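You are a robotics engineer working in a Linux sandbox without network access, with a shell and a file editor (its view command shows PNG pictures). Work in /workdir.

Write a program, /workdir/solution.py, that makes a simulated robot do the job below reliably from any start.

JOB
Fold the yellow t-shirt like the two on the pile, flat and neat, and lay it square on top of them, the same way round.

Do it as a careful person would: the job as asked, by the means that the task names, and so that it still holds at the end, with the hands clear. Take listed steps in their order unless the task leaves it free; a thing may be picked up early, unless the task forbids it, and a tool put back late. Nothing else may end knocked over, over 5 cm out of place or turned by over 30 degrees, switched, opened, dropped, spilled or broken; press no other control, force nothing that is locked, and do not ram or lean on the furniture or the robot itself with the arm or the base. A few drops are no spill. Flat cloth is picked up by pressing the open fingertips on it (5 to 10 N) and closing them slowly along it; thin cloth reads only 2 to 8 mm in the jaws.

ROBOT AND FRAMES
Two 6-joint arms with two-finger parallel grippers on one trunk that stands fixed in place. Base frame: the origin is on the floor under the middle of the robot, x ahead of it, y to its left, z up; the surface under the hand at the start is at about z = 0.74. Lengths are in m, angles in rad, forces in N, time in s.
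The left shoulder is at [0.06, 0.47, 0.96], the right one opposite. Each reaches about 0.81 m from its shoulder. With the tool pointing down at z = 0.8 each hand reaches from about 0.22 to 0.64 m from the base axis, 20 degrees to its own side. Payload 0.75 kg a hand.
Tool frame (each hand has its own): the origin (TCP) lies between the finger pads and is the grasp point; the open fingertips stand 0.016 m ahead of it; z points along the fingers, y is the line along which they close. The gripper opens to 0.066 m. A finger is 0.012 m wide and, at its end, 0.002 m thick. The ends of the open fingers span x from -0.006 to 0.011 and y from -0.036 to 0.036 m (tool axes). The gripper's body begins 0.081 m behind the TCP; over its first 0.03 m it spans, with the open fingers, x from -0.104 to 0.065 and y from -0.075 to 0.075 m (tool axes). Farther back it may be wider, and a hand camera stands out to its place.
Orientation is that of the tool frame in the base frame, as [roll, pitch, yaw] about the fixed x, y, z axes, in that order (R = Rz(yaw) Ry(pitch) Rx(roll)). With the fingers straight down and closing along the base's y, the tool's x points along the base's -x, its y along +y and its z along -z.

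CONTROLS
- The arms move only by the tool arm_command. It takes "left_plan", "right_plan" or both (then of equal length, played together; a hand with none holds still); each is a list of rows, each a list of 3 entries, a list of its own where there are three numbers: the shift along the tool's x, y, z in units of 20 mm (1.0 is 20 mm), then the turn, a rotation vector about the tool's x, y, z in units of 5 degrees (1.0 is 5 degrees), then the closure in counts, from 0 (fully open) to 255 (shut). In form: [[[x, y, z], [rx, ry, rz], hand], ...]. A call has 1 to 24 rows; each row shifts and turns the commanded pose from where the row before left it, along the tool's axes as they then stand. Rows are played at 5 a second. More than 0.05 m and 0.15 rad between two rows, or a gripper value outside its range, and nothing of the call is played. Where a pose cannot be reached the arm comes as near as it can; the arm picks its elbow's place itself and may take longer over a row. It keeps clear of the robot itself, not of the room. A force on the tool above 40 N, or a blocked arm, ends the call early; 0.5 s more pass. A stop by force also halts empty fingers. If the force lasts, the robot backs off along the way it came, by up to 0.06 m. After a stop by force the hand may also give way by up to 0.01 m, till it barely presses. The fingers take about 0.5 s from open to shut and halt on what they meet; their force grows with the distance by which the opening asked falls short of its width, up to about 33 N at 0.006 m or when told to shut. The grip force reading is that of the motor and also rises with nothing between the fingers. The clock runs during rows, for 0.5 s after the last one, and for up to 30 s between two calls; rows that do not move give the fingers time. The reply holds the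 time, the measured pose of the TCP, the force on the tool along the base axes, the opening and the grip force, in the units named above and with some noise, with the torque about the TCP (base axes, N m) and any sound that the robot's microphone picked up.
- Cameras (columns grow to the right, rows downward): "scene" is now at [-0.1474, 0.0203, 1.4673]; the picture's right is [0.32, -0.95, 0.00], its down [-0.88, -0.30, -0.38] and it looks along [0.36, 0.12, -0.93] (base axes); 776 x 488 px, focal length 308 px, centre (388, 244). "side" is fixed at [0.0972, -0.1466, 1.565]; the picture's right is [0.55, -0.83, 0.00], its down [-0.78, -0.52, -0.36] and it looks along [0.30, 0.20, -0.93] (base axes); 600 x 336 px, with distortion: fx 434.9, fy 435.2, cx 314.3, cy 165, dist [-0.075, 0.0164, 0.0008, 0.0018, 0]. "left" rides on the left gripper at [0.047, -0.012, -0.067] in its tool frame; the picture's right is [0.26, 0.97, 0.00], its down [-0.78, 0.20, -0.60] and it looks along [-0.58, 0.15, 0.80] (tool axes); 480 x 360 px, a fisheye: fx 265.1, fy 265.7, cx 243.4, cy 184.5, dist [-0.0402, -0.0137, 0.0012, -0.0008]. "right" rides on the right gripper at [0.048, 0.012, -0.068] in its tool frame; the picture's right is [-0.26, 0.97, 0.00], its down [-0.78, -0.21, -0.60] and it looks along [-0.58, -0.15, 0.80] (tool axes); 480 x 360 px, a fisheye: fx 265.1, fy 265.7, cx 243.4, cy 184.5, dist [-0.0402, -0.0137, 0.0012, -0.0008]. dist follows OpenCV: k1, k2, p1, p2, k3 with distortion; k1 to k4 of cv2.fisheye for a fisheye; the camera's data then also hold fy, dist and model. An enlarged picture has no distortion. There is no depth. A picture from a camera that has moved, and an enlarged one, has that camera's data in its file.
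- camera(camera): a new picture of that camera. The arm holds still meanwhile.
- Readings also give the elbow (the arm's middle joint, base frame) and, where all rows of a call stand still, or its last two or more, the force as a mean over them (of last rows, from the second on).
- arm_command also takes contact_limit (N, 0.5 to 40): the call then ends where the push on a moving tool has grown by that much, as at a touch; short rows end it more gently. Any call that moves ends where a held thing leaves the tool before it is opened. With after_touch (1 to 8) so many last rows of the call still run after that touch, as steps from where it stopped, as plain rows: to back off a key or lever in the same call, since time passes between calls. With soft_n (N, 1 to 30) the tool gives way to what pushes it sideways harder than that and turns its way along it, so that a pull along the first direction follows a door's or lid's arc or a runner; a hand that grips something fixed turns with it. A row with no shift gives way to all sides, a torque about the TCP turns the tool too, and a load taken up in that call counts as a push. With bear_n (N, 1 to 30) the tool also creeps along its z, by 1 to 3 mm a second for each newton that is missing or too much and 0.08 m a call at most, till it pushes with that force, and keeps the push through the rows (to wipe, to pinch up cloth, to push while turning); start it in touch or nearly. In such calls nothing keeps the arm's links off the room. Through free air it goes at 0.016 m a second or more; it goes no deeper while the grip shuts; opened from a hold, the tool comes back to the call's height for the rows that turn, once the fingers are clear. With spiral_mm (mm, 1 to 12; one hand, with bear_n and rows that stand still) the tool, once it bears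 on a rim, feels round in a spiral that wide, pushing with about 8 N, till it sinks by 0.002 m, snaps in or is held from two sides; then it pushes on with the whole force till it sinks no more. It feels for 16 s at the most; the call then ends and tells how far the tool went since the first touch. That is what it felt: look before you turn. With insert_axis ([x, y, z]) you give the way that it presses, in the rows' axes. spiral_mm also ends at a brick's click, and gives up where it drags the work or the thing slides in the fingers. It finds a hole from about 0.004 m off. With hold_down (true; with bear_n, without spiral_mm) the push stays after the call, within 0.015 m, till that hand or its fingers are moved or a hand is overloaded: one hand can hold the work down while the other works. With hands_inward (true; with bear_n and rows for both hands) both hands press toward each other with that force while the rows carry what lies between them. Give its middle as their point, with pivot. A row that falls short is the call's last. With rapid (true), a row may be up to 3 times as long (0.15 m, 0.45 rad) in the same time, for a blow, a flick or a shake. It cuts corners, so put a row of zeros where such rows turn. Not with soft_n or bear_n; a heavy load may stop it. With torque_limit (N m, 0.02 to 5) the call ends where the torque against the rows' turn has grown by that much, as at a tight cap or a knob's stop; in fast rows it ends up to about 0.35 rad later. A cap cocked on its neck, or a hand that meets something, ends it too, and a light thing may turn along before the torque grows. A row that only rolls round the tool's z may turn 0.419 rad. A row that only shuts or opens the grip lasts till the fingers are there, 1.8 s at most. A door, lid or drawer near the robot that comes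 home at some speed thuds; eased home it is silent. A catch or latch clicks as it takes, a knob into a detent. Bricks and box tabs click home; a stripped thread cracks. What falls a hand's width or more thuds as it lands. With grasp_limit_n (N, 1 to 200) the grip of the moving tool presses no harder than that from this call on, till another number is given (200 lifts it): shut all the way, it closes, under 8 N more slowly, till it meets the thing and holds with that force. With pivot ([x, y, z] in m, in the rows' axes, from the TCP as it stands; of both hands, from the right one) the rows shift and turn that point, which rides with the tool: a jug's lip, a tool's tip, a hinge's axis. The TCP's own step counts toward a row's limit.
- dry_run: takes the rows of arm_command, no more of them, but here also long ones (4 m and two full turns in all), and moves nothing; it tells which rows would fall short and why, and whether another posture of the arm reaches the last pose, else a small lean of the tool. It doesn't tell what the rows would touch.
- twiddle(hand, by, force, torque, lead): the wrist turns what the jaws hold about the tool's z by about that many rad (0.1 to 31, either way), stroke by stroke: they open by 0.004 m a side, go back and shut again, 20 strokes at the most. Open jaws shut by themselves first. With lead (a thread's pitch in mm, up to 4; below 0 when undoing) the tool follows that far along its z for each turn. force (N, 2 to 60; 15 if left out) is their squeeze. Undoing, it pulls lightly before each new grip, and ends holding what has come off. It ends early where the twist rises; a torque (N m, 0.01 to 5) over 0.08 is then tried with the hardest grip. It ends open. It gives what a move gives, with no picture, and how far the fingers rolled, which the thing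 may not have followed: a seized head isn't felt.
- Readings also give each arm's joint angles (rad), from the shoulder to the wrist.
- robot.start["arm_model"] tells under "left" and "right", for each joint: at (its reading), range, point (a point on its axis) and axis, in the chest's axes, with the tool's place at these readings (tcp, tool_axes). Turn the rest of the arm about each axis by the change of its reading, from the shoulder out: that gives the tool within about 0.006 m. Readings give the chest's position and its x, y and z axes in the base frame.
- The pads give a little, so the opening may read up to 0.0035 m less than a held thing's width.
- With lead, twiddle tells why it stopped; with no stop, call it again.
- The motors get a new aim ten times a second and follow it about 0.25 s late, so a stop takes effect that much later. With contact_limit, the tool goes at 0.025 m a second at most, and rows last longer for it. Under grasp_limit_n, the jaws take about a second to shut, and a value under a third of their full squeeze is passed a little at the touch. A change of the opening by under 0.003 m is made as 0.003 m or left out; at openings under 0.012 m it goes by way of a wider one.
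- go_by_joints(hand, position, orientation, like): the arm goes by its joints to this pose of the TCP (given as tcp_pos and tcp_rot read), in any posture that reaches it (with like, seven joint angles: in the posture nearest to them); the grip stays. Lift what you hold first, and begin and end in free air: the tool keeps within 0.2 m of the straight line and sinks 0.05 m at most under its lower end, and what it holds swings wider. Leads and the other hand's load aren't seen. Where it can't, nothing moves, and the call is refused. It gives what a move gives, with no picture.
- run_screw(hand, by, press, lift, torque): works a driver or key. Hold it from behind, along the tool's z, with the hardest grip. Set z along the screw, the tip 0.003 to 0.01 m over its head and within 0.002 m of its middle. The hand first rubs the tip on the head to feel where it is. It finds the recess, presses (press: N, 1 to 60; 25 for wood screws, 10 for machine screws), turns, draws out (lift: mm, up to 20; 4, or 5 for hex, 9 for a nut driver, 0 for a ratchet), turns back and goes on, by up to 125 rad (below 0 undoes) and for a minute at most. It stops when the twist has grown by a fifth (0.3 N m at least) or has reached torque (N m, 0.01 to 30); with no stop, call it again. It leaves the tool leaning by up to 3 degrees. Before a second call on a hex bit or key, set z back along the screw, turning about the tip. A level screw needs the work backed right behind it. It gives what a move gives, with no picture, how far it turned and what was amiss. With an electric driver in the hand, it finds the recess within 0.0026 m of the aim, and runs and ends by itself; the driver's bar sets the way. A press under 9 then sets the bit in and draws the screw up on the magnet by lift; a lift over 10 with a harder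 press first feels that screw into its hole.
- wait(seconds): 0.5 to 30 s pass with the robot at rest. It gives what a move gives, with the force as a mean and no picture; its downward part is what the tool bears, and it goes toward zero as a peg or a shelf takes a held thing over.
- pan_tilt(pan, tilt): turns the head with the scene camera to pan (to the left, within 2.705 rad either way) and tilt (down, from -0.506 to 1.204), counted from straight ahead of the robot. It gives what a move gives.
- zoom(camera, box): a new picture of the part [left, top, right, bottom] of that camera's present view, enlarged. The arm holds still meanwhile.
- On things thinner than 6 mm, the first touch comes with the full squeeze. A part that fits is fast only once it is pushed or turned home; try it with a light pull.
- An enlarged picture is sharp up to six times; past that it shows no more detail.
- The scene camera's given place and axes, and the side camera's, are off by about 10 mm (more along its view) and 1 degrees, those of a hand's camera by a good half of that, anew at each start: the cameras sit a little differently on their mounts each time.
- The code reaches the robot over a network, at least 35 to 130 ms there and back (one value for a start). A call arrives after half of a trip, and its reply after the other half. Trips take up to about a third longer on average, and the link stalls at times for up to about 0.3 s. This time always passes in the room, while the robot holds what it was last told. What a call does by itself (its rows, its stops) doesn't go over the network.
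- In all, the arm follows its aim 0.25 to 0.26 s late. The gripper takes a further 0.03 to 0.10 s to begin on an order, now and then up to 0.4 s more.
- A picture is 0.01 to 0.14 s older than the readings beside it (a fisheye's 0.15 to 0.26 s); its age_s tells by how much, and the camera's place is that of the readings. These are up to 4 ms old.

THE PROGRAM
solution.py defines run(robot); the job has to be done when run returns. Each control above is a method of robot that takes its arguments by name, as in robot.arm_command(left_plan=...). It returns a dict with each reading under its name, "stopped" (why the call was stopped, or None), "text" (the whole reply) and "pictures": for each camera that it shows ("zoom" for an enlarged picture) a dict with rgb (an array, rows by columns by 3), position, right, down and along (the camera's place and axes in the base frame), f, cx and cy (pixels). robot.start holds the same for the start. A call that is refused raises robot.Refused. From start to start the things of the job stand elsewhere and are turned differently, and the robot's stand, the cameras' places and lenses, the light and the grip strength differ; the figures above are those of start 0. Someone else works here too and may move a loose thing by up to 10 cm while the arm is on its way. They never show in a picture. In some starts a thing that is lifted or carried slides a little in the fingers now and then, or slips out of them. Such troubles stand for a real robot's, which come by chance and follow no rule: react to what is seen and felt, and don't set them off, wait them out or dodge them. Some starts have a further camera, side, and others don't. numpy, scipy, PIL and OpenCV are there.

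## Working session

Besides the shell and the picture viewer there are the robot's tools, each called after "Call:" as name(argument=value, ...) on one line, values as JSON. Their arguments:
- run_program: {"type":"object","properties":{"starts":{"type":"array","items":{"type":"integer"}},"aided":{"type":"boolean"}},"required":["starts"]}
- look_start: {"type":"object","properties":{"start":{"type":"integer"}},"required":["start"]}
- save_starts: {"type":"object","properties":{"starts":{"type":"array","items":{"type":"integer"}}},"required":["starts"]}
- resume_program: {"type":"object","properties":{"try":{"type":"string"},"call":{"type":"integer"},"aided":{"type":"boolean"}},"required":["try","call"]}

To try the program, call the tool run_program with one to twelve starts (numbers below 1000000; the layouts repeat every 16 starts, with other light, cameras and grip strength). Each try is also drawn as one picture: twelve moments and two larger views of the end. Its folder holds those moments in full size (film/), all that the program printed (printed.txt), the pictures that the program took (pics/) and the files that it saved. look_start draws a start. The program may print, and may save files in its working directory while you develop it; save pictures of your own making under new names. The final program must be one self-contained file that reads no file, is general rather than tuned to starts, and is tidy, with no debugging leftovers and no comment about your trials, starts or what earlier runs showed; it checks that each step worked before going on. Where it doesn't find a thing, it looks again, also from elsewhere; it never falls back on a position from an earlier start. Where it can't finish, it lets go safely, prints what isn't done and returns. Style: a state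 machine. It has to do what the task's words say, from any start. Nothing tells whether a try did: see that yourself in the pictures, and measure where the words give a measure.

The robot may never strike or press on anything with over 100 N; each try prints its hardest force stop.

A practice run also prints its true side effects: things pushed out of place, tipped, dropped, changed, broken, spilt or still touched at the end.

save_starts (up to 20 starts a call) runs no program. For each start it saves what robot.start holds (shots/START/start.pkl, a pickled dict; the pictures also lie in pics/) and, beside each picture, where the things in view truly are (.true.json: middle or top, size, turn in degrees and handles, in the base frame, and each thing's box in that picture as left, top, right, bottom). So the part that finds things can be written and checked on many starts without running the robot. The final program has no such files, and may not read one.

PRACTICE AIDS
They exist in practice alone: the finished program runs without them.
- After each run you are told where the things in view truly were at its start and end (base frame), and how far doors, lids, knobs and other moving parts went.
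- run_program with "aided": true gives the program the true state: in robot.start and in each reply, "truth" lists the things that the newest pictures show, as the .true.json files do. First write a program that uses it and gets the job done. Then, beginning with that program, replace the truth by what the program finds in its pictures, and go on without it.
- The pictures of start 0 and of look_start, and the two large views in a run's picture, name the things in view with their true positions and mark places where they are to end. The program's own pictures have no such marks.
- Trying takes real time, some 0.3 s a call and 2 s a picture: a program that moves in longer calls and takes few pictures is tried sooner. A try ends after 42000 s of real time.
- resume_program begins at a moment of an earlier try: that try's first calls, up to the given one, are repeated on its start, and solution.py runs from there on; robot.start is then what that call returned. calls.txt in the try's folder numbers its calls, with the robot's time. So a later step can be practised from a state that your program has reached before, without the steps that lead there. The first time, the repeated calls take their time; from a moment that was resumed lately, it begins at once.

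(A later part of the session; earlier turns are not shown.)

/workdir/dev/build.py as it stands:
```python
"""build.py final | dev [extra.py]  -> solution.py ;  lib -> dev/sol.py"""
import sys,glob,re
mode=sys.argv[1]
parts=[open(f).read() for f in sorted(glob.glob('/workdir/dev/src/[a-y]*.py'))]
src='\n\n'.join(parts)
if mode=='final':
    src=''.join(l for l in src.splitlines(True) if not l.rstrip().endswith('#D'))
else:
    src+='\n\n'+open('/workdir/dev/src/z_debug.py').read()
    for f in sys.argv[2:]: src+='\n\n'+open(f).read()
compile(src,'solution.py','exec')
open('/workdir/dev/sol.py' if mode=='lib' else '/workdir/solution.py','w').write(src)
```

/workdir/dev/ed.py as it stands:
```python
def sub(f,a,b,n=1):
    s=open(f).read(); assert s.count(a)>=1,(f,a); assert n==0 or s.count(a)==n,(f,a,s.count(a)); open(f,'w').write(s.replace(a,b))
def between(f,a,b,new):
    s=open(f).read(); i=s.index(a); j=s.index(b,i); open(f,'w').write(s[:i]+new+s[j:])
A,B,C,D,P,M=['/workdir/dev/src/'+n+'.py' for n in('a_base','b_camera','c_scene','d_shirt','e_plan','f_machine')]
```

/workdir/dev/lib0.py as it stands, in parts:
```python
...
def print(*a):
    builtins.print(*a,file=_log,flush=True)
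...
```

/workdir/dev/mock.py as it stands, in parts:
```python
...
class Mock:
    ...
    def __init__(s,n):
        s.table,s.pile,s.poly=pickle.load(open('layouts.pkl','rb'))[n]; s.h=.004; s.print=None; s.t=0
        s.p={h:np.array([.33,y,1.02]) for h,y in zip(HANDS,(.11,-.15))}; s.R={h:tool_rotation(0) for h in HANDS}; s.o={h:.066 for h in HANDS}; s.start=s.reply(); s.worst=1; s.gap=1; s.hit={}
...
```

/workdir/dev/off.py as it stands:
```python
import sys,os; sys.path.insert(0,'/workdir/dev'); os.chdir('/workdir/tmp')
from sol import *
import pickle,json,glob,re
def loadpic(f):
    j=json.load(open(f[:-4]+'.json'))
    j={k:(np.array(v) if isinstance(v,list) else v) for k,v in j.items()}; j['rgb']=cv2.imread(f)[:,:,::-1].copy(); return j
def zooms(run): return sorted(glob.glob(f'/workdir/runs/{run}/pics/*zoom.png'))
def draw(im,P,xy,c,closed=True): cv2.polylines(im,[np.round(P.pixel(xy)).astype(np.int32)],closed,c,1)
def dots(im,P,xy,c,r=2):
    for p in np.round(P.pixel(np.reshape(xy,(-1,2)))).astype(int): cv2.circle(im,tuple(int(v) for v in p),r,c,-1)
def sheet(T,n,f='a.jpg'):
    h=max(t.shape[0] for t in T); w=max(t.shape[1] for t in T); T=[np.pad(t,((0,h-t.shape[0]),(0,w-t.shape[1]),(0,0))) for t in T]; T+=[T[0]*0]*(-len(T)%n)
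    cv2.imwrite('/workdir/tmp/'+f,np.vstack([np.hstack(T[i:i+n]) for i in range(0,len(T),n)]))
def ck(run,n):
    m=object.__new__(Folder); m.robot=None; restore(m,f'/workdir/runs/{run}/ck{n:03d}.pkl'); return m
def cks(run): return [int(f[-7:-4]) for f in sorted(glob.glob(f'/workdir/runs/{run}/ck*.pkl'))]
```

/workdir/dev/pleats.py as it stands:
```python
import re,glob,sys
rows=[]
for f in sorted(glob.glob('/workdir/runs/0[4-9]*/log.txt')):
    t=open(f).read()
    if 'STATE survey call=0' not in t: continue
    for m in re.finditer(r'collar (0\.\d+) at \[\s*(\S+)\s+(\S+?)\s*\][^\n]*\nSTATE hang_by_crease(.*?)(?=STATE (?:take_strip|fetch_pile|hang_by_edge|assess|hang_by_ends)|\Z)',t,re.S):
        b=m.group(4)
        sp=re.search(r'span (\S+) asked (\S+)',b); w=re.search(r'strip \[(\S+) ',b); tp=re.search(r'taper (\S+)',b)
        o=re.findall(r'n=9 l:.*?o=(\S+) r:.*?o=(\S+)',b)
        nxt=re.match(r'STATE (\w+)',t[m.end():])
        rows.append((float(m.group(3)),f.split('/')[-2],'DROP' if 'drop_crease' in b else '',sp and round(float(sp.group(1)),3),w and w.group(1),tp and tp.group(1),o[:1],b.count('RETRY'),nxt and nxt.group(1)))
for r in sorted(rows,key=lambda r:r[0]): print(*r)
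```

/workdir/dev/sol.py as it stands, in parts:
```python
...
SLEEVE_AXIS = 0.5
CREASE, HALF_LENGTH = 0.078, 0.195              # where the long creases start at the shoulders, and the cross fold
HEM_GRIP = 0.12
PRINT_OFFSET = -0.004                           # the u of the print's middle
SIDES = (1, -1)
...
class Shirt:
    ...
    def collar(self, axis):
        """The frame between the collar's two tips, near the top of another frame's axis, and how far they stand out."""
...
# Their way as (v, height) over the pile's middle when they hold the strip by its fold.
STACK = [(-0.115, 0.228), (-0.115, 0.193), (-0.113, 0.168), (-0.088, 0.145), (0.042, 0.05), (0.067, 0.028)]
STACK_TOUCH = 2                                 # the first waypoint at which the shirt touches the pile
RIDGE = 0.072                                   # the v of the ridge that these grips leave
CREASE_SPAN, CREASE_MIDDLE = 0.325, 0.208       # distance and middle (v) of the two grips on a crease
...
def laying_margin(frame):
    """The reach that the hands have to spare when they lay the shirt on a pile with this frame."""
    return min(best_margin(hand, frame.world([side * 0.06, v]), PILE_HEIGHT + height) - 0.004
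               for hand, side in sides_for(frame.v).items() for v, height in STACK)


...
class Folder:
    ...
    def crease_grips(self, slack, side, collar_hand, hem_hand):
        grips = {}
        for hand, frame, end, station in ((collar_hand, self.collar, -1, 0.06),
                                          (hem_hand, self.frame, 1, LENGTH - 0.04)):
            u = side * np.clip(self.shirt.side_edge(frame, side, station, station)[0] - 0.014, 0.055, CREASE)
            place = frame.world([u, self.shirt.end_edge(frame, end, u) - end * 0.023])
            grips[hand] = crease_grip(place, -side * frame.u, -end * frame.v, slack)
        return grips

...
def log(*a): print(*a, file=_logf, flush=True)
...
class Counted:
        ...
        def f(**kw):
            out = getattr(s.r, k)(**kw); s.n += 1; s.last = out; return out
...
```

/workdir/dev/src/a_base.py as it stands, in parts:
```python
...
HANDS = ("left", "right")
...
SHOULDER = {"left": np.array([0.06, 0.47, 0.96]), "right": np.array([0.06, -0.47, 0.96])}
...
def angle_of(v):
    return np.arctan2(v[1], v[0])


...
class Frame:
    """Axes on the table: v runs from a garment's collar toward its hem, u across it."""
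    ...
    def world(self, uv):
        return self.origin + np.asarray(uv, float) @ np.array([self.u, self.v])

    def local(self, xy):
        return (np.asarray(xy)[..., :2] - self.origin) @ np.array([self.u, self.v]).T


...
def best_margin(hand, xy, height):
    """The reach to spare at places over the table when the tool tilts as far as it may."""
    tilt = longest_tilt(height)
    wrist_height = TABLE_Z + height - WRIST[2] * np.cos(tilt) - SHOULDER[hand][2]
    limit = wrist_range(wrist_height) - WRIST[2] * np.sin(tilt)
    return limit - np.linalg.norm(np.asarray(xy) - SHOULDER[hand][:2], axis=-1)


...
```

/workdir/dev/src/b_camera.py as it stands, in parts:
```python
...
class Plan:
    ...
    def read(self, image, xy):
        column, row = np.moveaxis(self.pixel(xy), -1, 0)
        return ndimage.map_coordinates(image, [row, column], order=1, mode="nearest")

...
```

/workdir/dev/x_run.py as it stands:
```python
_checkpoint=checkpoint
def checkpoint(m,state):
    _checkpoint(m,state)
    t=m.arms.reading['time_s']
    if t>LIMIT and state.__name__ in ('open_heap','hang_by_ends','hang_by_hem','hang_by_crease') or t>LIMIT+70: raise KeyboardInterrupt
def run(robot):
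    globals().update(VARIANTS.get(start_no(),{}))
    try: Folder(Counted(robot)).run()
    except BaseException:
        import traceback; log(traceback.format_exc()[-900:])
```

```bash
cd /workdir/dev; python3 build.py lib x_par.py; cat > lay10.py <<'E'
from off import *
L=pickle.load(open('layouts.pkl','rb'))
ims=[]
for n in (10,2,7,1):
    table,pile,heap=L[n]
    im=np.full((700,700,3),255,np.uint8)
    P=lambda p:np.round(np.c_[350-np.asarray(p)[:,1]*500,650-np.asarray(p)[:,0]*500]).astype(np.int32)
    cv2.fillPoly(im,[P(table)],(170,200,230)); cv2.fillPoly(im,[P(pile)],(200,120,60)); cv2.fillPoly(im,[P(heap)],(0,220,240))
    for h,c in zip(HANDS,((0,0,255),(0,140,0))):
        for z,t in((0,2),(.1,1),(.3,1)):
            r=best_margin(h,SHOULDER[h][:2],z); cv2.circle(im,tuple(map(int,P([SHOULDER[h][:2]])[0])),int(r*500),c,t); 
            if n==10 and h=='left': print(z,r)
    cv2.line(im,(0,int(650-.175*500)),(700,int(650-.175*500)),(0,0,0),2)
    for x in np.arange(0,1.2,.1): cv2.putText(im,f'{x:.1f}',(2,int(650-x*500)),0,.4,(0,0,0))
    for y in np.arange(-.6,.61,.1): cv2.putText(im,f'{y:.1f}',(int(340-y*500),690),0,.4,(0,0,0))
    cv2.putText(im,str(n),(330,20),0,.7,(0,0,0)); ims.append(im); print(n,np.round(table,3).tolist())
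cv2.imwrite('../tmp/a.jpg',np.vstack([np.hstack(ims[:2]),np.hstack(ims[2:])]))
E
python3 lay10.py
```

```text
0 0.7305699050013094
0.1 0.7873289209538002
0.3 0.8083599304889112
10 [[1.599, -0.722], [0.674, 0.27], [0.099, -0.285], [1.087, -1.272]]
2 [[1.731, -0.324], [1.69, 0.46], [0.289, 0.46], [0.275, -0.324]]
7 [[1.622, -0.586], [1.609, 0.201], [0.228, 0.201], [0.243, -0.61]]
1 [[1.715, -0.471], [1.674, 0.317], [0.256, 0.317], [0.242, -0.471]]
```

View /workdir/tmp/a.jpg

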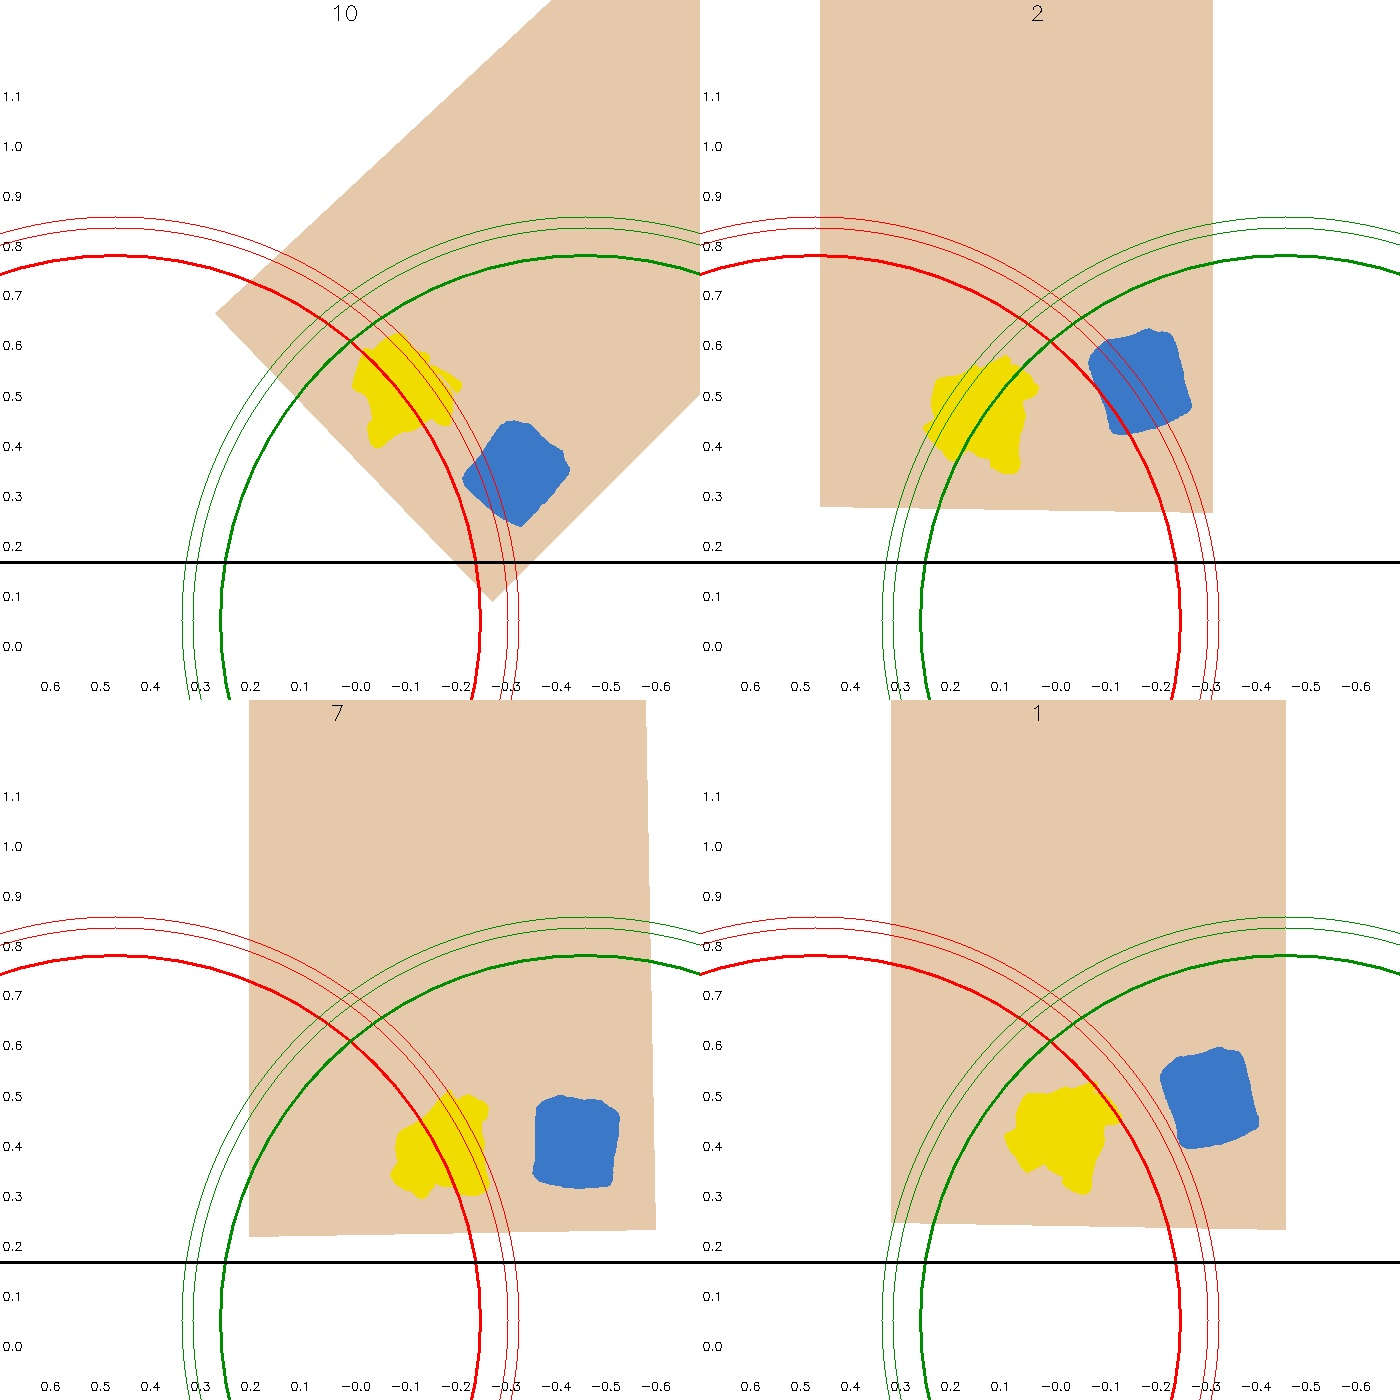

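View /workdir/runs/075_start202/film.png

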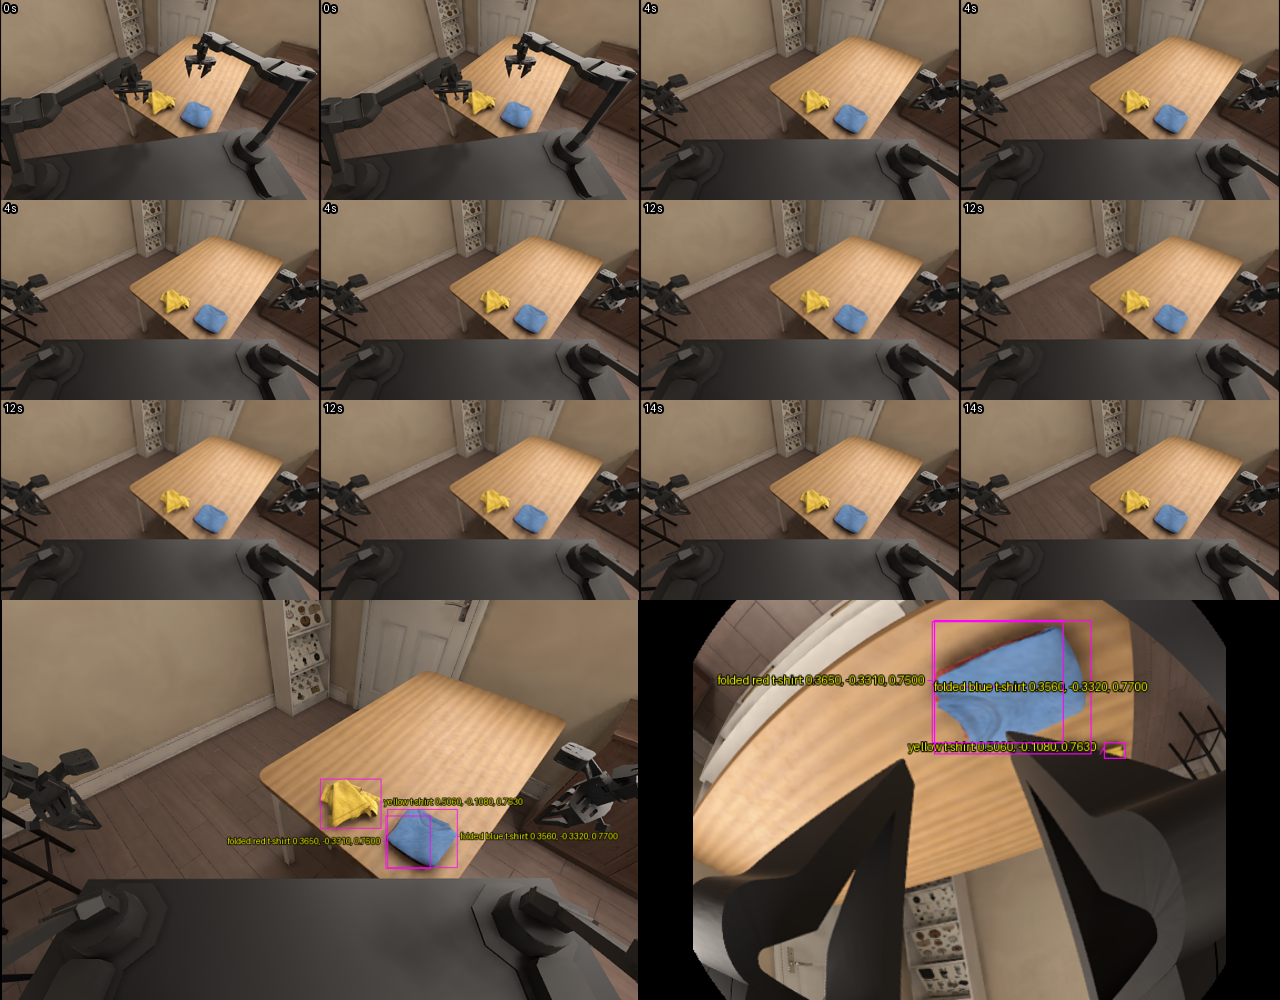

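```bash
cd /workdir/dev; cat off.py; cat shape2.py; cat src/z_debug.py
```

```text
import sys,os; sys.path.insert(0,'/workdir/dev'); os.chdir('/workdir/tmp')
from sol import *
import pickle,json,glob,re
def loadpic(f):
    j=json.load(open(f[:-4]+'.json'))
    j={k:(np.array(v) if isinstance(v,list) else v) for k,v in j.items()}; j['rgb']=cv2.imread(f)[:,:,::-1].copy(); return j
def zooms(run): return sorted(glob.glob(f'/workdir/runs/{run}/pics/*zoom.png'))
def draw(im,P,xy,c,closed=True): cv2.polylines(im,[np.round(P.pixel(xy)).astype(np.int32)],closed,c,1)
def dots(im,P,xy,c,r=2):
    for p in np.round(P.pixel(np.reshape(xy,(-1,2)))).astype(int): cv2.circle(im,tuple(int(v) for v in p),r,c,-1)
def sheet(T,n,f='a.jpg'):
    h=max(t.shape[0] for t in T); w=max(t.shape[1] for t in T); T=[np.pad(t,((0,h-t.shape[0]),(0,w-t.shape[1]),(0,0))) for t in T]; T+=[T[0]*0]*(-len(T)%n)
    cv2.imwrite('/workdir/tmp/'+f,np.vstack([np.hstack(T[i:i+n]) for i in range(0,len(T),n)]))
def ck(run,n):
    m=object.__new__(Folder); m.robot=None; restore(m,f'/workdir/runs/{run}/ck{n:03d}.pkl'); return m
def cks(run): return [int(f[-7:-4]) for f in sorted(glob.glob(f'/workdir/runs/{run}/ck*.pkl'))]
"""shape2.py RUN... : packets as first seen in check_pile, 400 px tiles"""
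from off import *
T=[]
for r in sys.argv[1:]:
  for d in sorted(glob.glob(f'/workdir/runs/{r}' if '_' in r else f'/workdir/runs/{r}_*')):
    run=d.split('/')[-1]; L=open(d+'/log.txt').read()
    n=re.findall(r'STATE (?:finish|square_up) call=(\d+)',L); s=re.findall(r'  strip \[([\d.]+)',L)
    if not n or 'STATE check_pile' not in L: continue
    m=ck(run,int(n[0]))
    o=true_outline(m.shirt.plan,m.shirt.outline,.026); p=m.pile.frame.local(o)*1000
    lo,hi=p.min(0),p.max(0)
    E=[np.array([np.max(sd*p[np.abs(p[:,1]-v)<5,0],initial=0) for v in range(-80,81,20)]) for sd in (-1,1)]
    print(run[:3],run[9:],'strip',s[-1] if s else '',f'u {lo[0]:.0f} {hi[0]:.0f} v {lo[1]:.0f} {hi[1]:.0f} size {hi[0]-lo[0]:.0f}x{hi[1]-lo[1]:.0f}',E[0].round().astype(int),E[1].round().astype(int))
    g=np.stack(np.meshgrid(np.arange(-150,150),np.arange(-150,150)),-1)/1100; W=m.pile.frame.world(g)
    im=np.ascontiguousarray(m.shirt.plan.view.sample(np.dstack([W,np.full((300,300),TABLE_Z+.055)]))[:,:,::-1])
    cv2.putText(im,run.replace('start',''),(3,13),0,.45,(255,0,0),1); T.append(im)
sheet(T,5)
import time as _time, os as _os, pickle as _pickle
np.set_printoptions(precision=3, suppress=True, linewidth=200)
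_t0 = _time.time(); _logf = open('log.txt', 'a'); _shots = []
def log(*a): print(*a, file=_logf, flush=True)
def log_move(arms, rows):
    r = arms.reading
    log(f"  . t={r['time_s']} real={_time.time()-_t0:.0f} n={len(rows)}", *[f"{h[0]}:{arms.measured(h).tip} lag{np.round(arms.lag(h)*1000).astype(int)} F{np.round(r[h+'_ft_force']).astype(int)} o={r[h+'_opening']*1000:.1f}" for h in rows[0]])
def log_truth(reply, tag=''):
    t = [x for x in reply.get('truth') or [] if 'own_corners' in x]
    if 'PILES' in globals(): log('   piles', [(x['name'][:8], x['centre'], x.get('yaw')) for x in reply.get('truth') or [] if 'own_corners' not in x])
    if t: log('   truth', tag, t[0]['own_corners'], t[0]['neck'], 'open', t[0]['lies_open'], 'top', t[0]['top_z'], 'corners', [c[:2] for c in t[0]['corners']])
    b = [x for x in reply.get('truth') or [] if 'blue' in x['name']]
    if t and b and np.linalg.norm(np.subtract(t[0]['centre'], b[0]['centre'])) < 0.09:
        f = Frame(b[0]['centre'][:2], -heading(np.radians(b[0]['yaw'] + 90)))
        log('   TRUE on pile: corners', (1000 * f.local(t[0]['corners'])).round().tolist(), 'centre', (1000 * f.local(t[0]['centre'])).round(), 'neck', (1000 * f.local(t[0]['neck'])).round(), 'own', (1000 * f.local(t[0]['own_corners'])).round().tolist(), 'top', t[0]['top_z'], 'pile', b[0]['centre'], b[0]['yaw'])
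def keep(rgb, tag='', S=390):
    im = np.ascontiguousarray(rgb[:, :, ::-1]); cv2.imwrite(f'v{len(_shots):02d}_{tag.split(" ")[0]}.jpg', im); k = min(S/im.shape[1], S/im.shape[0])
    im = cv2.resize(im, None, fx=k, fy=k, interpolation=cv2.INTER_AREA)[:S, :S]
    o = np.zeros((S, S, 3), np.uint8); o[:im.shape[0], :im.shape[1]] = im
    cv2.putText(o, f"{len(_shots)} {tag}", (3, 14), 0, .48, (255, 0, 0), 2); _shots.append(o)
    t = _shots + [o*0]*(-len(_shots) % 4)
    cv2.imwrite('mont0.jpg', np.vstack([np.hstack(t[i:i+4]) for i in range(0, len(t), 4)]))
def dump(name, obj): _pickle.dump(obj, open(name + '.pkl', 'wb'))
def start_no():
    import re; return int(re.search(r'start(\d+)', _os.getcwd()).group(1))
class Counted:
    def __init__(s, r, n=0): s.r = r; s.start = r.start; s.n = n; s.last = r.start; s.Refused = getattr(r, 'Refused', Exception)
    def __getattr__(s, k):
        def f(**kw):
            out = getattr(s.r, k)(**kw); s.n += 1; s.last = out; return out
        return f
def show(m, tag=None):
    P = m.shirt.plan; im = P.rgb.copy()
    if m.pile: cv2.polylines(im, [np.round(P.pixel(m.pile.corners())).astype(np.int32)], True, (255, 0, 0), 1)
    keep(im, tag or m.state_name); log_truth(m.robot.last, 'look')
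def checkpoint(m, state):
    m.state_name = state.__name__; n = getattr(m.robot, 'n', 0)
    log(f"STATE {state.__name__} call={n} t={m.arms.reading['time_s']} real={_time.time()-_t0:.0f}")
    def plain(x):
        if isinstance(x, Waypoint): return ('Waypoint', tuple(x))
        if isinstance(x, (Frame, Box, Shirt, Plan, View, Arms)): return (type(x).__name__, {k: plain(v) for k, v in vars(x).items() if k not in ('robot', 'xy')})
        if isinstance(x, dict): return {k: plain(v) for k, v in x.items()}
        return x
    dump(f'ck{n:03d}', {k: plain(v.__name__ if k == 'lookout' else v) for k, v in vars(m).items() if k not in ('robot', 'head_poses', 'choices', 'first')})
def restore(m, path):
    def rich(x):
        if isinstance(x, tuple) and len(x) == 2 and isinstance(x[0], str):
            if x[0] == 'Waypoint': return Waypoint(*x[1])
            o = object.__new__(globals()[x[0]]); vars(o).update(rich(x[1]))
            if x[0] == 'Plan':
                st = (o.count - np.arange(2*o.count))*o.cell; o.xy = np.stack(np.meshgrid(o.centre[0]+st, o.centre[1]+st, indexing='ij'), -1)
            return o
        if isinstance(x, dict): return {k: rich(v) for k, v in x.items()}
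        return x
    vars(m).update(rich(_pickle.load(open(path, 'rb')))); m.arms.robot = m.robot
    if isinstance(getattr(m, 'lookout', 0), str): m.lookout = getattr(m, m.lookout)
    return getattr(m, m.state_name, None)

class Still:
    """answers moves with the present reading, to rebuild the commanded pose after a resume"""
    def __init__(s, r): s.r = r
    def arm_command(s, **k): return s.r
def resumed(robot, run, n, ck=None):
    c = Counted(robot, n); m = Folder(c) if 'left_tcp_pos' in robot.start else None
    if m is None: c.start = c.wait(seconds=.5); m = Folder(c)
    reading = c.start; state = restore(m, f'/workdir/runs/{run}/ck{(n if ck is None else ck):03d}.pkl'); m.arms.reading = reading
    return m, state
def go(m, state, stop=(), limit=60):
    global checkpoint
    plain, t0 = checkpoint, m.arms.reading['time_s']
    def checkpoint(m, state):
        plain(m, state)
        if state.__name__ in stop or m.arms.reading['time_s'] > t0 + limit: raise KeyboardInterrupt
    m.first = state
    try: m.run()
    except KeyboardInterrupt: pass
    except Exception:
        import traceback; log(traceback.format_exc())

def log_packet(m):
    f = m.pile.frame; S = m.shirt
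    log("   packet edges L", (1000 * S.side_edge(f, -1, -0.07, 0.07)[::2]).round(), "R", (1000 * S.side_edge(f, 1, -0.07, 0.07)[::2]).round(), "ends", [[round(1000 * S.end_edge(f, e, u)) for u in (-.06, 0, .06)] for e in (-1, 1)], "print", (1000 * f.local(S.print_centre)).round())
def variant():
    k = int(open('/workdir/tmp/cnt').read()); open('/workdir/tmp/cnt', 'w').write(str(k + 1)); log('VARIANT', k); return k

def hand_views(m, grips):
    if 'HAND_VIEWS' not in globals(): return
    out = {h: (m.robot.camera(camera=h)['pictures'][h], tuple(m.arms.measured(h)), m.arms.offset[h]) for h in grips}
    dump(f'hv{m.robot.n:03d}', dict(views=out, outline=m.shirt.outline, state=m.state_name))
```

```bash
cd /workdir; for r in 074_start189 074_start193 069_start177 064_start173 074_start194 074_start198; do echo == $r; sed -n '/STATE lay_on_pile/,/STATE flatten/p' runs/$r/log.txt | grep -v "pile ends" | cut -c1-200; grep -h "result size" runs/$r/log.txt; done
```

```text
== 074_start189
STATE lay_on_pile call=63 t=85.9 real=1951
  . t=87.9 real=2029 n=6 l:[0.425 0.148 1.   ] lag[ -3  -5 -10] F[-1 -1 -6] o=6.4 r:[0.426 0.041 0.991] lag[ -4   4 -19] F[ 0  3 -5] o=4.8
   pile again [ 0. -0.]
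  . t=91.0 real=2227 n=10 l:[ 0.437 -0.186  0.979] lag[-1 -3  6] F[ 2 -3  3] o=6.4 r:[ 0.474 -0.29   0.978] lag[-3  3  5] F[1 2 4] o=4.8
  . t=94.1 real=2482 n=11 l:[ 0.271 -0.24   0.808] lag[4 2 1] F[-6 18  3] o=6.4 r:[ 0.308 -0.347  0.813] lag[3 5 5] F[2 1 3] o=4.8
  . t=96.0 real=2535 n=6 l:[ 0.255 -0.196  0.865] lag[  3   3 -22] F[ 0 -1 -7] o=30.4 r:[ 0.316 -0.389  0.886] lag[-3  6 -3] F[ 0  0 -6] o=29.8
STATE flatten call=73 t=96.0 real=2535
   result size [0.009 0.019] low [ 0.003 -0.002] high [0.012 0.016] turn -4.0 out 0.007
== 074_start193
STATE lay_on_pile call=71 t=100.7 real=2143
  . t=102.6 real=2220 n=6 l:[0.461 0.113 0.996] lag[ -4  -1 -14] F[ 0 -2 -6] o=6.5 r:[ 0.457 -0.005  0.992] lag[ -3   3 -18] F[ 1  2 -5] o=5.3
   pile again [-0.  0.]
  . t=105.5 real=2312 n=9 l:[ 0.565 -0.112  0.976] lag[-2  1  3] F[-15  17  -2] o=4.9 r:[ 0.602 -0.229  0.977] lag[-1  1  4] F[-21  -1  -2] o=5.3
  . t=108.9 real=2450 n=12 l:[ 0.401 -0.164  0.812] lag[8 2 4] F[ 4 -3 -1] o=4.9 r:[ 0.427 -0.28   0.808] lag[-2  4  0] F[ 9  0 -6] o=5.3
  . t=110.9 real=2518 n=6 l:[ 0.381 -0.12   0.87 ] lag[  1   3 -19] F[ 1 -3 -6] o=30.0 r:[ 0.439 -0.323  0.884] lag[-3  4 -4] F[ 0  1 -6] o=30.4
STATE flatten call=81 t=110.9 real=2518
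   result size [-0.005  0.009] low [-0.001  0.009] high [-0.006  0.018] turn 2.0 out 0.012
== 069_start177
STATE lay_on_pile call=70 t=102.1 real=1826
  . t=104.1 real=1903 n=7 l:[0.458 0.116 1.   ] lag[ -3  -3 -10] F[ 2 -2 -6] o=5.1 r:[ 0.455 -0.006  0.993] lag[ -4   3 -17] F[ 0  4 -7] o=5.7
   pile again [ 0. -0.]
  . t=107.1 real=1999 n=9 l:[ 0.569 -0.124  0.97 ] lag[-2 -2 -3] F[-14  16  -1] o=5.1 r:[ 0.608 -0.241  0.973] lag[0 5 0] F[-22  -1  -1] o=5.7
  . t=110.5 real=2115 n=12 l:[ 0.405 -0.174  0.81 ] lag[8 2 0] F[ 5 -4 -1] o=4.8 r:[ 0.433 -0.294  0.804] lag[-2  5 -3] F[10  2 -7] o=5.7
  . t=112.5 real=2189 n=6 l:[ 0.381 -0.131  0.871] lag[ -2   2 -19] F[ 0 -2 -6] o=29.9 r:[ 0.446 -0.34   0.879] lag[-2  2 -8] F[ 0  0 -6] o=29.9
STATE flatten call=80 t=112.5 real=2189
   result size [-0.011  0.002] low [0.002 0.014] high [-0.009  0.017] turn -1.0 out 0.009
== 064_start173
STATE lay_on_pile call=68 t=89.7 real=1722
  . t=91.5 real=1800 n=6 l:[0.437 0.145 0.999] lag[ -6  -7 -11] F[ 0 -3 -6] o=6.1 r:[0.43  0.048 0.993] lag[ -5   5 -17] F[ 1  4 -6] o=6.1
   pile again [0. 0.]
  . t=94.9 real=1941 n=10 l:[ 0.438 -0.183  0.972] lag[-4  0 -1] F[-9 17 -2] o=5.3 r:[ 0.473 -0.278  0.978] lag[-4  9  5] F[1 1 4] o=6.1
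  . t=97.8 real=2039 n=11 l:[ 0.273 -0.239  0.812] lag[3 3 1] F[-6 19  2] o=5.3 r:[ 0.304 -0.338  0.81 ] lag[-1  8  5] F[2 3 4] o=6.1
  . t=99.7 real=2091 n=6 l:[ 0.255 -0.194  0.87 ] lag[  0   6 -21] F[ 1 -1 -6] o=30.3 r:[ 0.316 -0.385  0.88 ] lag[-4  4 -5] F[ 0  1 -6] o=30.3
STATE flatten call=78 t=99.7 real=2091
   result size [0.005 0.019] low [-0.014 -0.001] high [-0.009  0.018] turn 0.0 out 0.010
== 074_start194
STATE lay_on_pile call=65 t=87.8 real=1962
  . t=89.7 real=2045 n=7 l:[0.46  0.18  1.002] lag[ -6 -10  -8] F[ 0 -5 -5] o=6.2 r:[0.448 0.069 0.992] lag[-12   5 -18] F[ 2  6 -6] o=6.2
   pile again [-0. -0.]
  . t=92.8 real=2184 n=11 l:[ 0.607 -0.098  0.975] lag[ -8 -11   2] F[-13  12   0] o=5.9 r:[ 0.643 -0.193  0.974] lag[-8 15  1] F[-22   1  -2] o=6.2
  . t=96.3 real=2340 n=14 l:[ 0.44  -0.139  0.797] lag[ -1   0 -10] F[ 14 -19  -7] o=5.9 r:[ 0.468 -0.247  0.8  ] lag[-8 13 -9] F[ 11   4 -11] o=6.2
  . t=98.2 real=2400 n=6 l:[ 0.425 -0.097  0.869] lag[ -3  -1 -18] F[ 1 -2 -7] o=30.0 r:[ 0.49  -0.299  0.88 ] lag[ 1  4 -9] F[12  0 -6] o=30.4
STATE flatten call=75 t=98.2 real=2400
   result size [0.006 0.009] low [-0.009  0.012] high [-0.003  0.021] turn -2.0 out 0.006
== 074_start198
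STATE lay_on_pile call=59 t=79.4 real=1702
  . t=81.2 real=1781 n=6 l:[0.452 0.153 0.999] lag[ -5  -5 -11] F[ 1 -4 -6] o=7.2 r:[0.45  0.049 0.992] lag[ -8   6 -18] F[ 1  4 -6] o=6.7
   pile again [-0. -0.]
  . t=84.6 real=1906 n=12 l:[ 0.506 -0.162  0.972] lag[-11  -8  -1] F[-6  6  2] o=7.0 r:[ 0.488 -0.26   0.979] lag[-3  6  6] F[2 3 4] o=6.5
  . t=88.0 real=2060 n=13 l:[ 0.336 -0.115  0.801] lag[ -5  -2 -10] F[ 10 -15  -6] o=7.0 r:[ 0.317 -0.218  0.813] lag[3 5 8] F[3 4 4] o=6.5
  . t=89.8 real=2139 n=6 l:[ 0.351 -0.065  0.874] lag[  0   3 -17] F[ 1 -1 -7] o=30.1 r:[ 0.301 -0.267  0.883] lag[-3  0 -2] F[-1  0 -6] o=30.4
STATE flatten call=69 t=89.8 real=2139
   result size [-0.004  0.016] low [0.01  0.008] high [0.005 0.024] turn -4.0 out 0.006
```

```bash
cd /workdir/dev; cat > ends.py <<'E'
from off import *
R=[]
for r in sys.argv[1:]:
  for d in sorted(glob.glob(f'/workdir/runs/{r}_*')):
    run=d.split('/')[-1]; L=open(d+'/log.txt').read()
    m=re.search(r'result size \[(.*?)\] low \[(.*?)\] high \[(.*?)\] turn (\S+) out (\S+)',L)
    n=re.findall(r'STATE (?:finish|square_up) call=(\d+)',L)
    if not m or not n: continue
    M=ck(run,int(n[0])); f=M.pile.frame
    c=M.shirt.collar(Frame(f.world([0,-.1]),f.v)); cu=f.local(c.frame.origin)
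    pr=f.local(M.shirt.print_centre)
    sp=re.findall(r'strip collar \S+ \[\s*(\S+)\s+\S+\s*\] print \[\s*(\S+)',L)[-1]
    s,lo,hi=[np.array(list(map(float,g.split())))*1000 for g in m.groups()[:3]]
    row=[int(run[9:])%16,*s,*lo,*hi,float(m.group(4)),*(cu*1000),*(pr*1000),float(sp[0])*1000,float(sp[1])*1000,laying_margin(f)*1000,np.degrees(angle_of(-f.v))]
    R.append(row+[int(run[9:])])
R=np.array(sorted(R))
print('lay  dw  dl  lou lov hiu hiv turn cu  cv  pu  pv  scu spu marg yaw start')
for r in R: print(*[f'{x:4.0f}' for x in r],sep='')
print(*[f'{x:4.0f}' for x in R.mean(0)],sep=''); print(*[f'{x:4.0f}' for x in R.std(0)],sep='')
E
python3 ends.py 060 064 069 074
```

```text
lay  dw  dl  lou lov hiu hiv turn cu  cv  pu  pv  scu spu marg yaw start
   0  14  14  -5   2   9  16  -1  -2 -98   6 -13   0  -2  17  -6 192
   0  18  14  -7   1  11  15  -4   1-101   6  -4   7  -2  15  -7 176
   1 -11   2   2  14  -9  17  -1 -21 -88 -12  -1 -23 -21  22  17 177
   1  -5   9  -1   9  -6  18   2 -23 -93 -16   3 -19 -21  35  17 193
   2   6   9  -9  12  -3  21  -2   9 -87   6  -6   8   2  19  16 194
   2  15   9 -21   2  -6  11  -2 -25 -97 -17 -21  13  -1  20  16 178
   2  26  -7 -25  14   1   7   1  -9 -80 -14 -25  11   2  21  16 162
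   3  -6  19  -0  -1  -6  17  -2  -3-103   8 -16  10  -2  16  11 195
   3   8  17 -13  -1  -5  17   0 -17-100   3  -6   4   0  23  11 163
   4  -2  18   7  -3   5  15   1 -26 -99  -4 -15   5  -2  17  -2 164
   4   6   9 -15   4  -8  12  -0   0 -95  -1  -9  14   2  23  -2 196
   4  17  19 -21   1  -5  20   2  -1 -99  11  -8  20  14  22  -2 180
   5   5  12  -1  -3   4   9  -4   2-102   7 -18  -6  -8  51   8 165
   5  14  10  -4   2  10  12 -10   6 -96   9 -10   3  -1  53   8 181
   5  14  10  -4   2  10  12  -4  10 -99  14 -12   8  -1  49   9 197
   6  -4  16  10   8   5  24  -4 -12 -89   4  -7  -7   1  36 -14 198
   6  -4  20  12   1   8  20  -1  11 -97   7  -7  12  -4  34 -14 166
   6  27  15 -10   4  16  19   9   2 -94   7  -7  24  11  35 -14 182
   7  11  13  -7   4   4  18   4  27 -96   5  -5   7 -12  65   7 167
   7  28  12 -10  -2  18  10   2  -8-102  -7 -21   1 -16  74   7 199
   8  -2   5  -1   1  -2   6  -2 -16 -99 -12 -29   8  -8  38 -17 168
   8  -1  10  -1  -3  -2   6  -1  11-102   0 -33  13  -2  40 -19 184
   9 -11  17  -3  -6 -14  12   2 -37 -98  -6 -17   1  -2   8  13 169
   9  12  13 -11  -0   1  13  -5  -2-100  10  -8  21  12  11  13 153
   9  19  15 -20   1  -0  16   3  22 -98  19  -7  18  12  10  12 185
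  11   1  10  -2   2  -1  13   1  -9 -96  -7 -10   7 -12  44  -9 171
  11  20  14  -7   3  13  16  -4   1 -98   1  -8  18   0  41 -10 187
  11  33  14 -21   7  12  20   3 -33 -89 -22 -12   9  -8  43 -10 155
  12  -7  12   1  -8  -6   4   1 -10-106  -0 -24  15  -9  40  21 172
  12  -1   8  -1   4  -2  11   2  -2 -98   6 -11  15  -1  50  21 156
  13   5  19 -14  -1  -9  18   0 -20 -98  -2  -6 -10  -8  33  19 173
  13   9  19   3  -2  12  16  -4 -15-102  -7  -8 -15 -13  31  19 189
  14  -0   6 -14  -0 -15   5   2  -9 -99  -5 -19   8  -0  10   9 158
  14  18   3  -3   4  15   7 -12   1 -97  -4  -6   3  -7   7   8 174
  15   4  14  -6  -4  -2  10   0   8-104  -1 -19  15  -4  98  11 175
  15   7  10  -5  -1   2  10  -4   8-102   4 -13   7  -5  90   8 159
  15  11  14 -13  -0  -2  13   2  -1-100   5 -12  19  -0  92   9 191
   7   8  12  -6   2   1  14  -1  -5 -97   0 -12   7  -3  36   5 177
   5  11   5   9   5   8   5   4  14   5   9   8  11   8  23  12  14
```

```bash
cd /workdir/dev; cat > /tmp/e3.py <<'E'
from ed import *
sub(D,"CREASE, HALF_LENGTH = 0.078, 0.195              # where the long creases start at the shoulders, and the cross fold\nHEM_GRIP = 0.12\n",
"CREASE, HALF_LENGTH = 0.078, 0.19               # the u of the long creases, and the v of the cross fold\nCREASE_GRIP, HEM_GRIP = 0.085, 0.12             # the u of grips; a crease forms a little inside its grips\n")
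sub(M,"- 0.014, 0.055, CREASE)","- 0.014, 0.055, CREASE_GRIP)")
sub(P,"STACK = [(-0.115, 0.228), (-0.115, 0.193), (-0.113, 0.168), (-0.088, 0.145), (0.042, 0.05), (0.067, 0.028)]","STACK = [(-0.117, 0.223), (-0.117, 0.188), (-0.115, 0.163), (-0.091, 0.14), (0.035, 0.05), (0.06, 0.028)]")
sub(P,"RIDGE = 0.072 ","RIDGE = 0.065 ")
sub(D,"PRINT_OFFSET = -0.004 ","PRINT_OFFSET = -0.006 ")
E
PYTHONPATH=. python3 /tmp/e3.py; cat > x_var.py <<'E'
LIMIT=200
VARIANTS={n:{'FORCE_TUCKS':2} for n in (212,213,214,215,216,217)}
E
python3 build.py lib x_par.py; python3 mock.py 3 9 14 2>&1 | cut -c1-250; python3 build.py dev x_par.py x_var.py x_run.py; cp -r src src_076
```

```text
Not done: the folded shirt does not lie square on the pile.
3 t=130 reach 0.0000 gap -0.001 lay_op assess hang_b stretc tuck_s check_ take_s lay_on flatte check_ finish {} [0.65 0.11] [-1.  0.]
The shirt lies folded on the pile.
9 t=130 reach 0.0000 gap -0.001 lay_op assess hang_b stretc tuck_s check_ take_s lay_on flatte check_ finish {('pile', 'open_heap', 'right'): np.float64(0.004)} [0.65 0.11] [-1.  0.]
Not done: the shirt could not be spread flat, so it is not folded.
14 t=150 reach 0.0912 gap 0.110 assess choose open_h draw_o assess choose open_h draw_o assess choose open_h draw_o assess choose open_h draw_o assess choose open_h draw_o assess choose open_h draw_o assess choose open_h draw_o assess choose open_h d
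```

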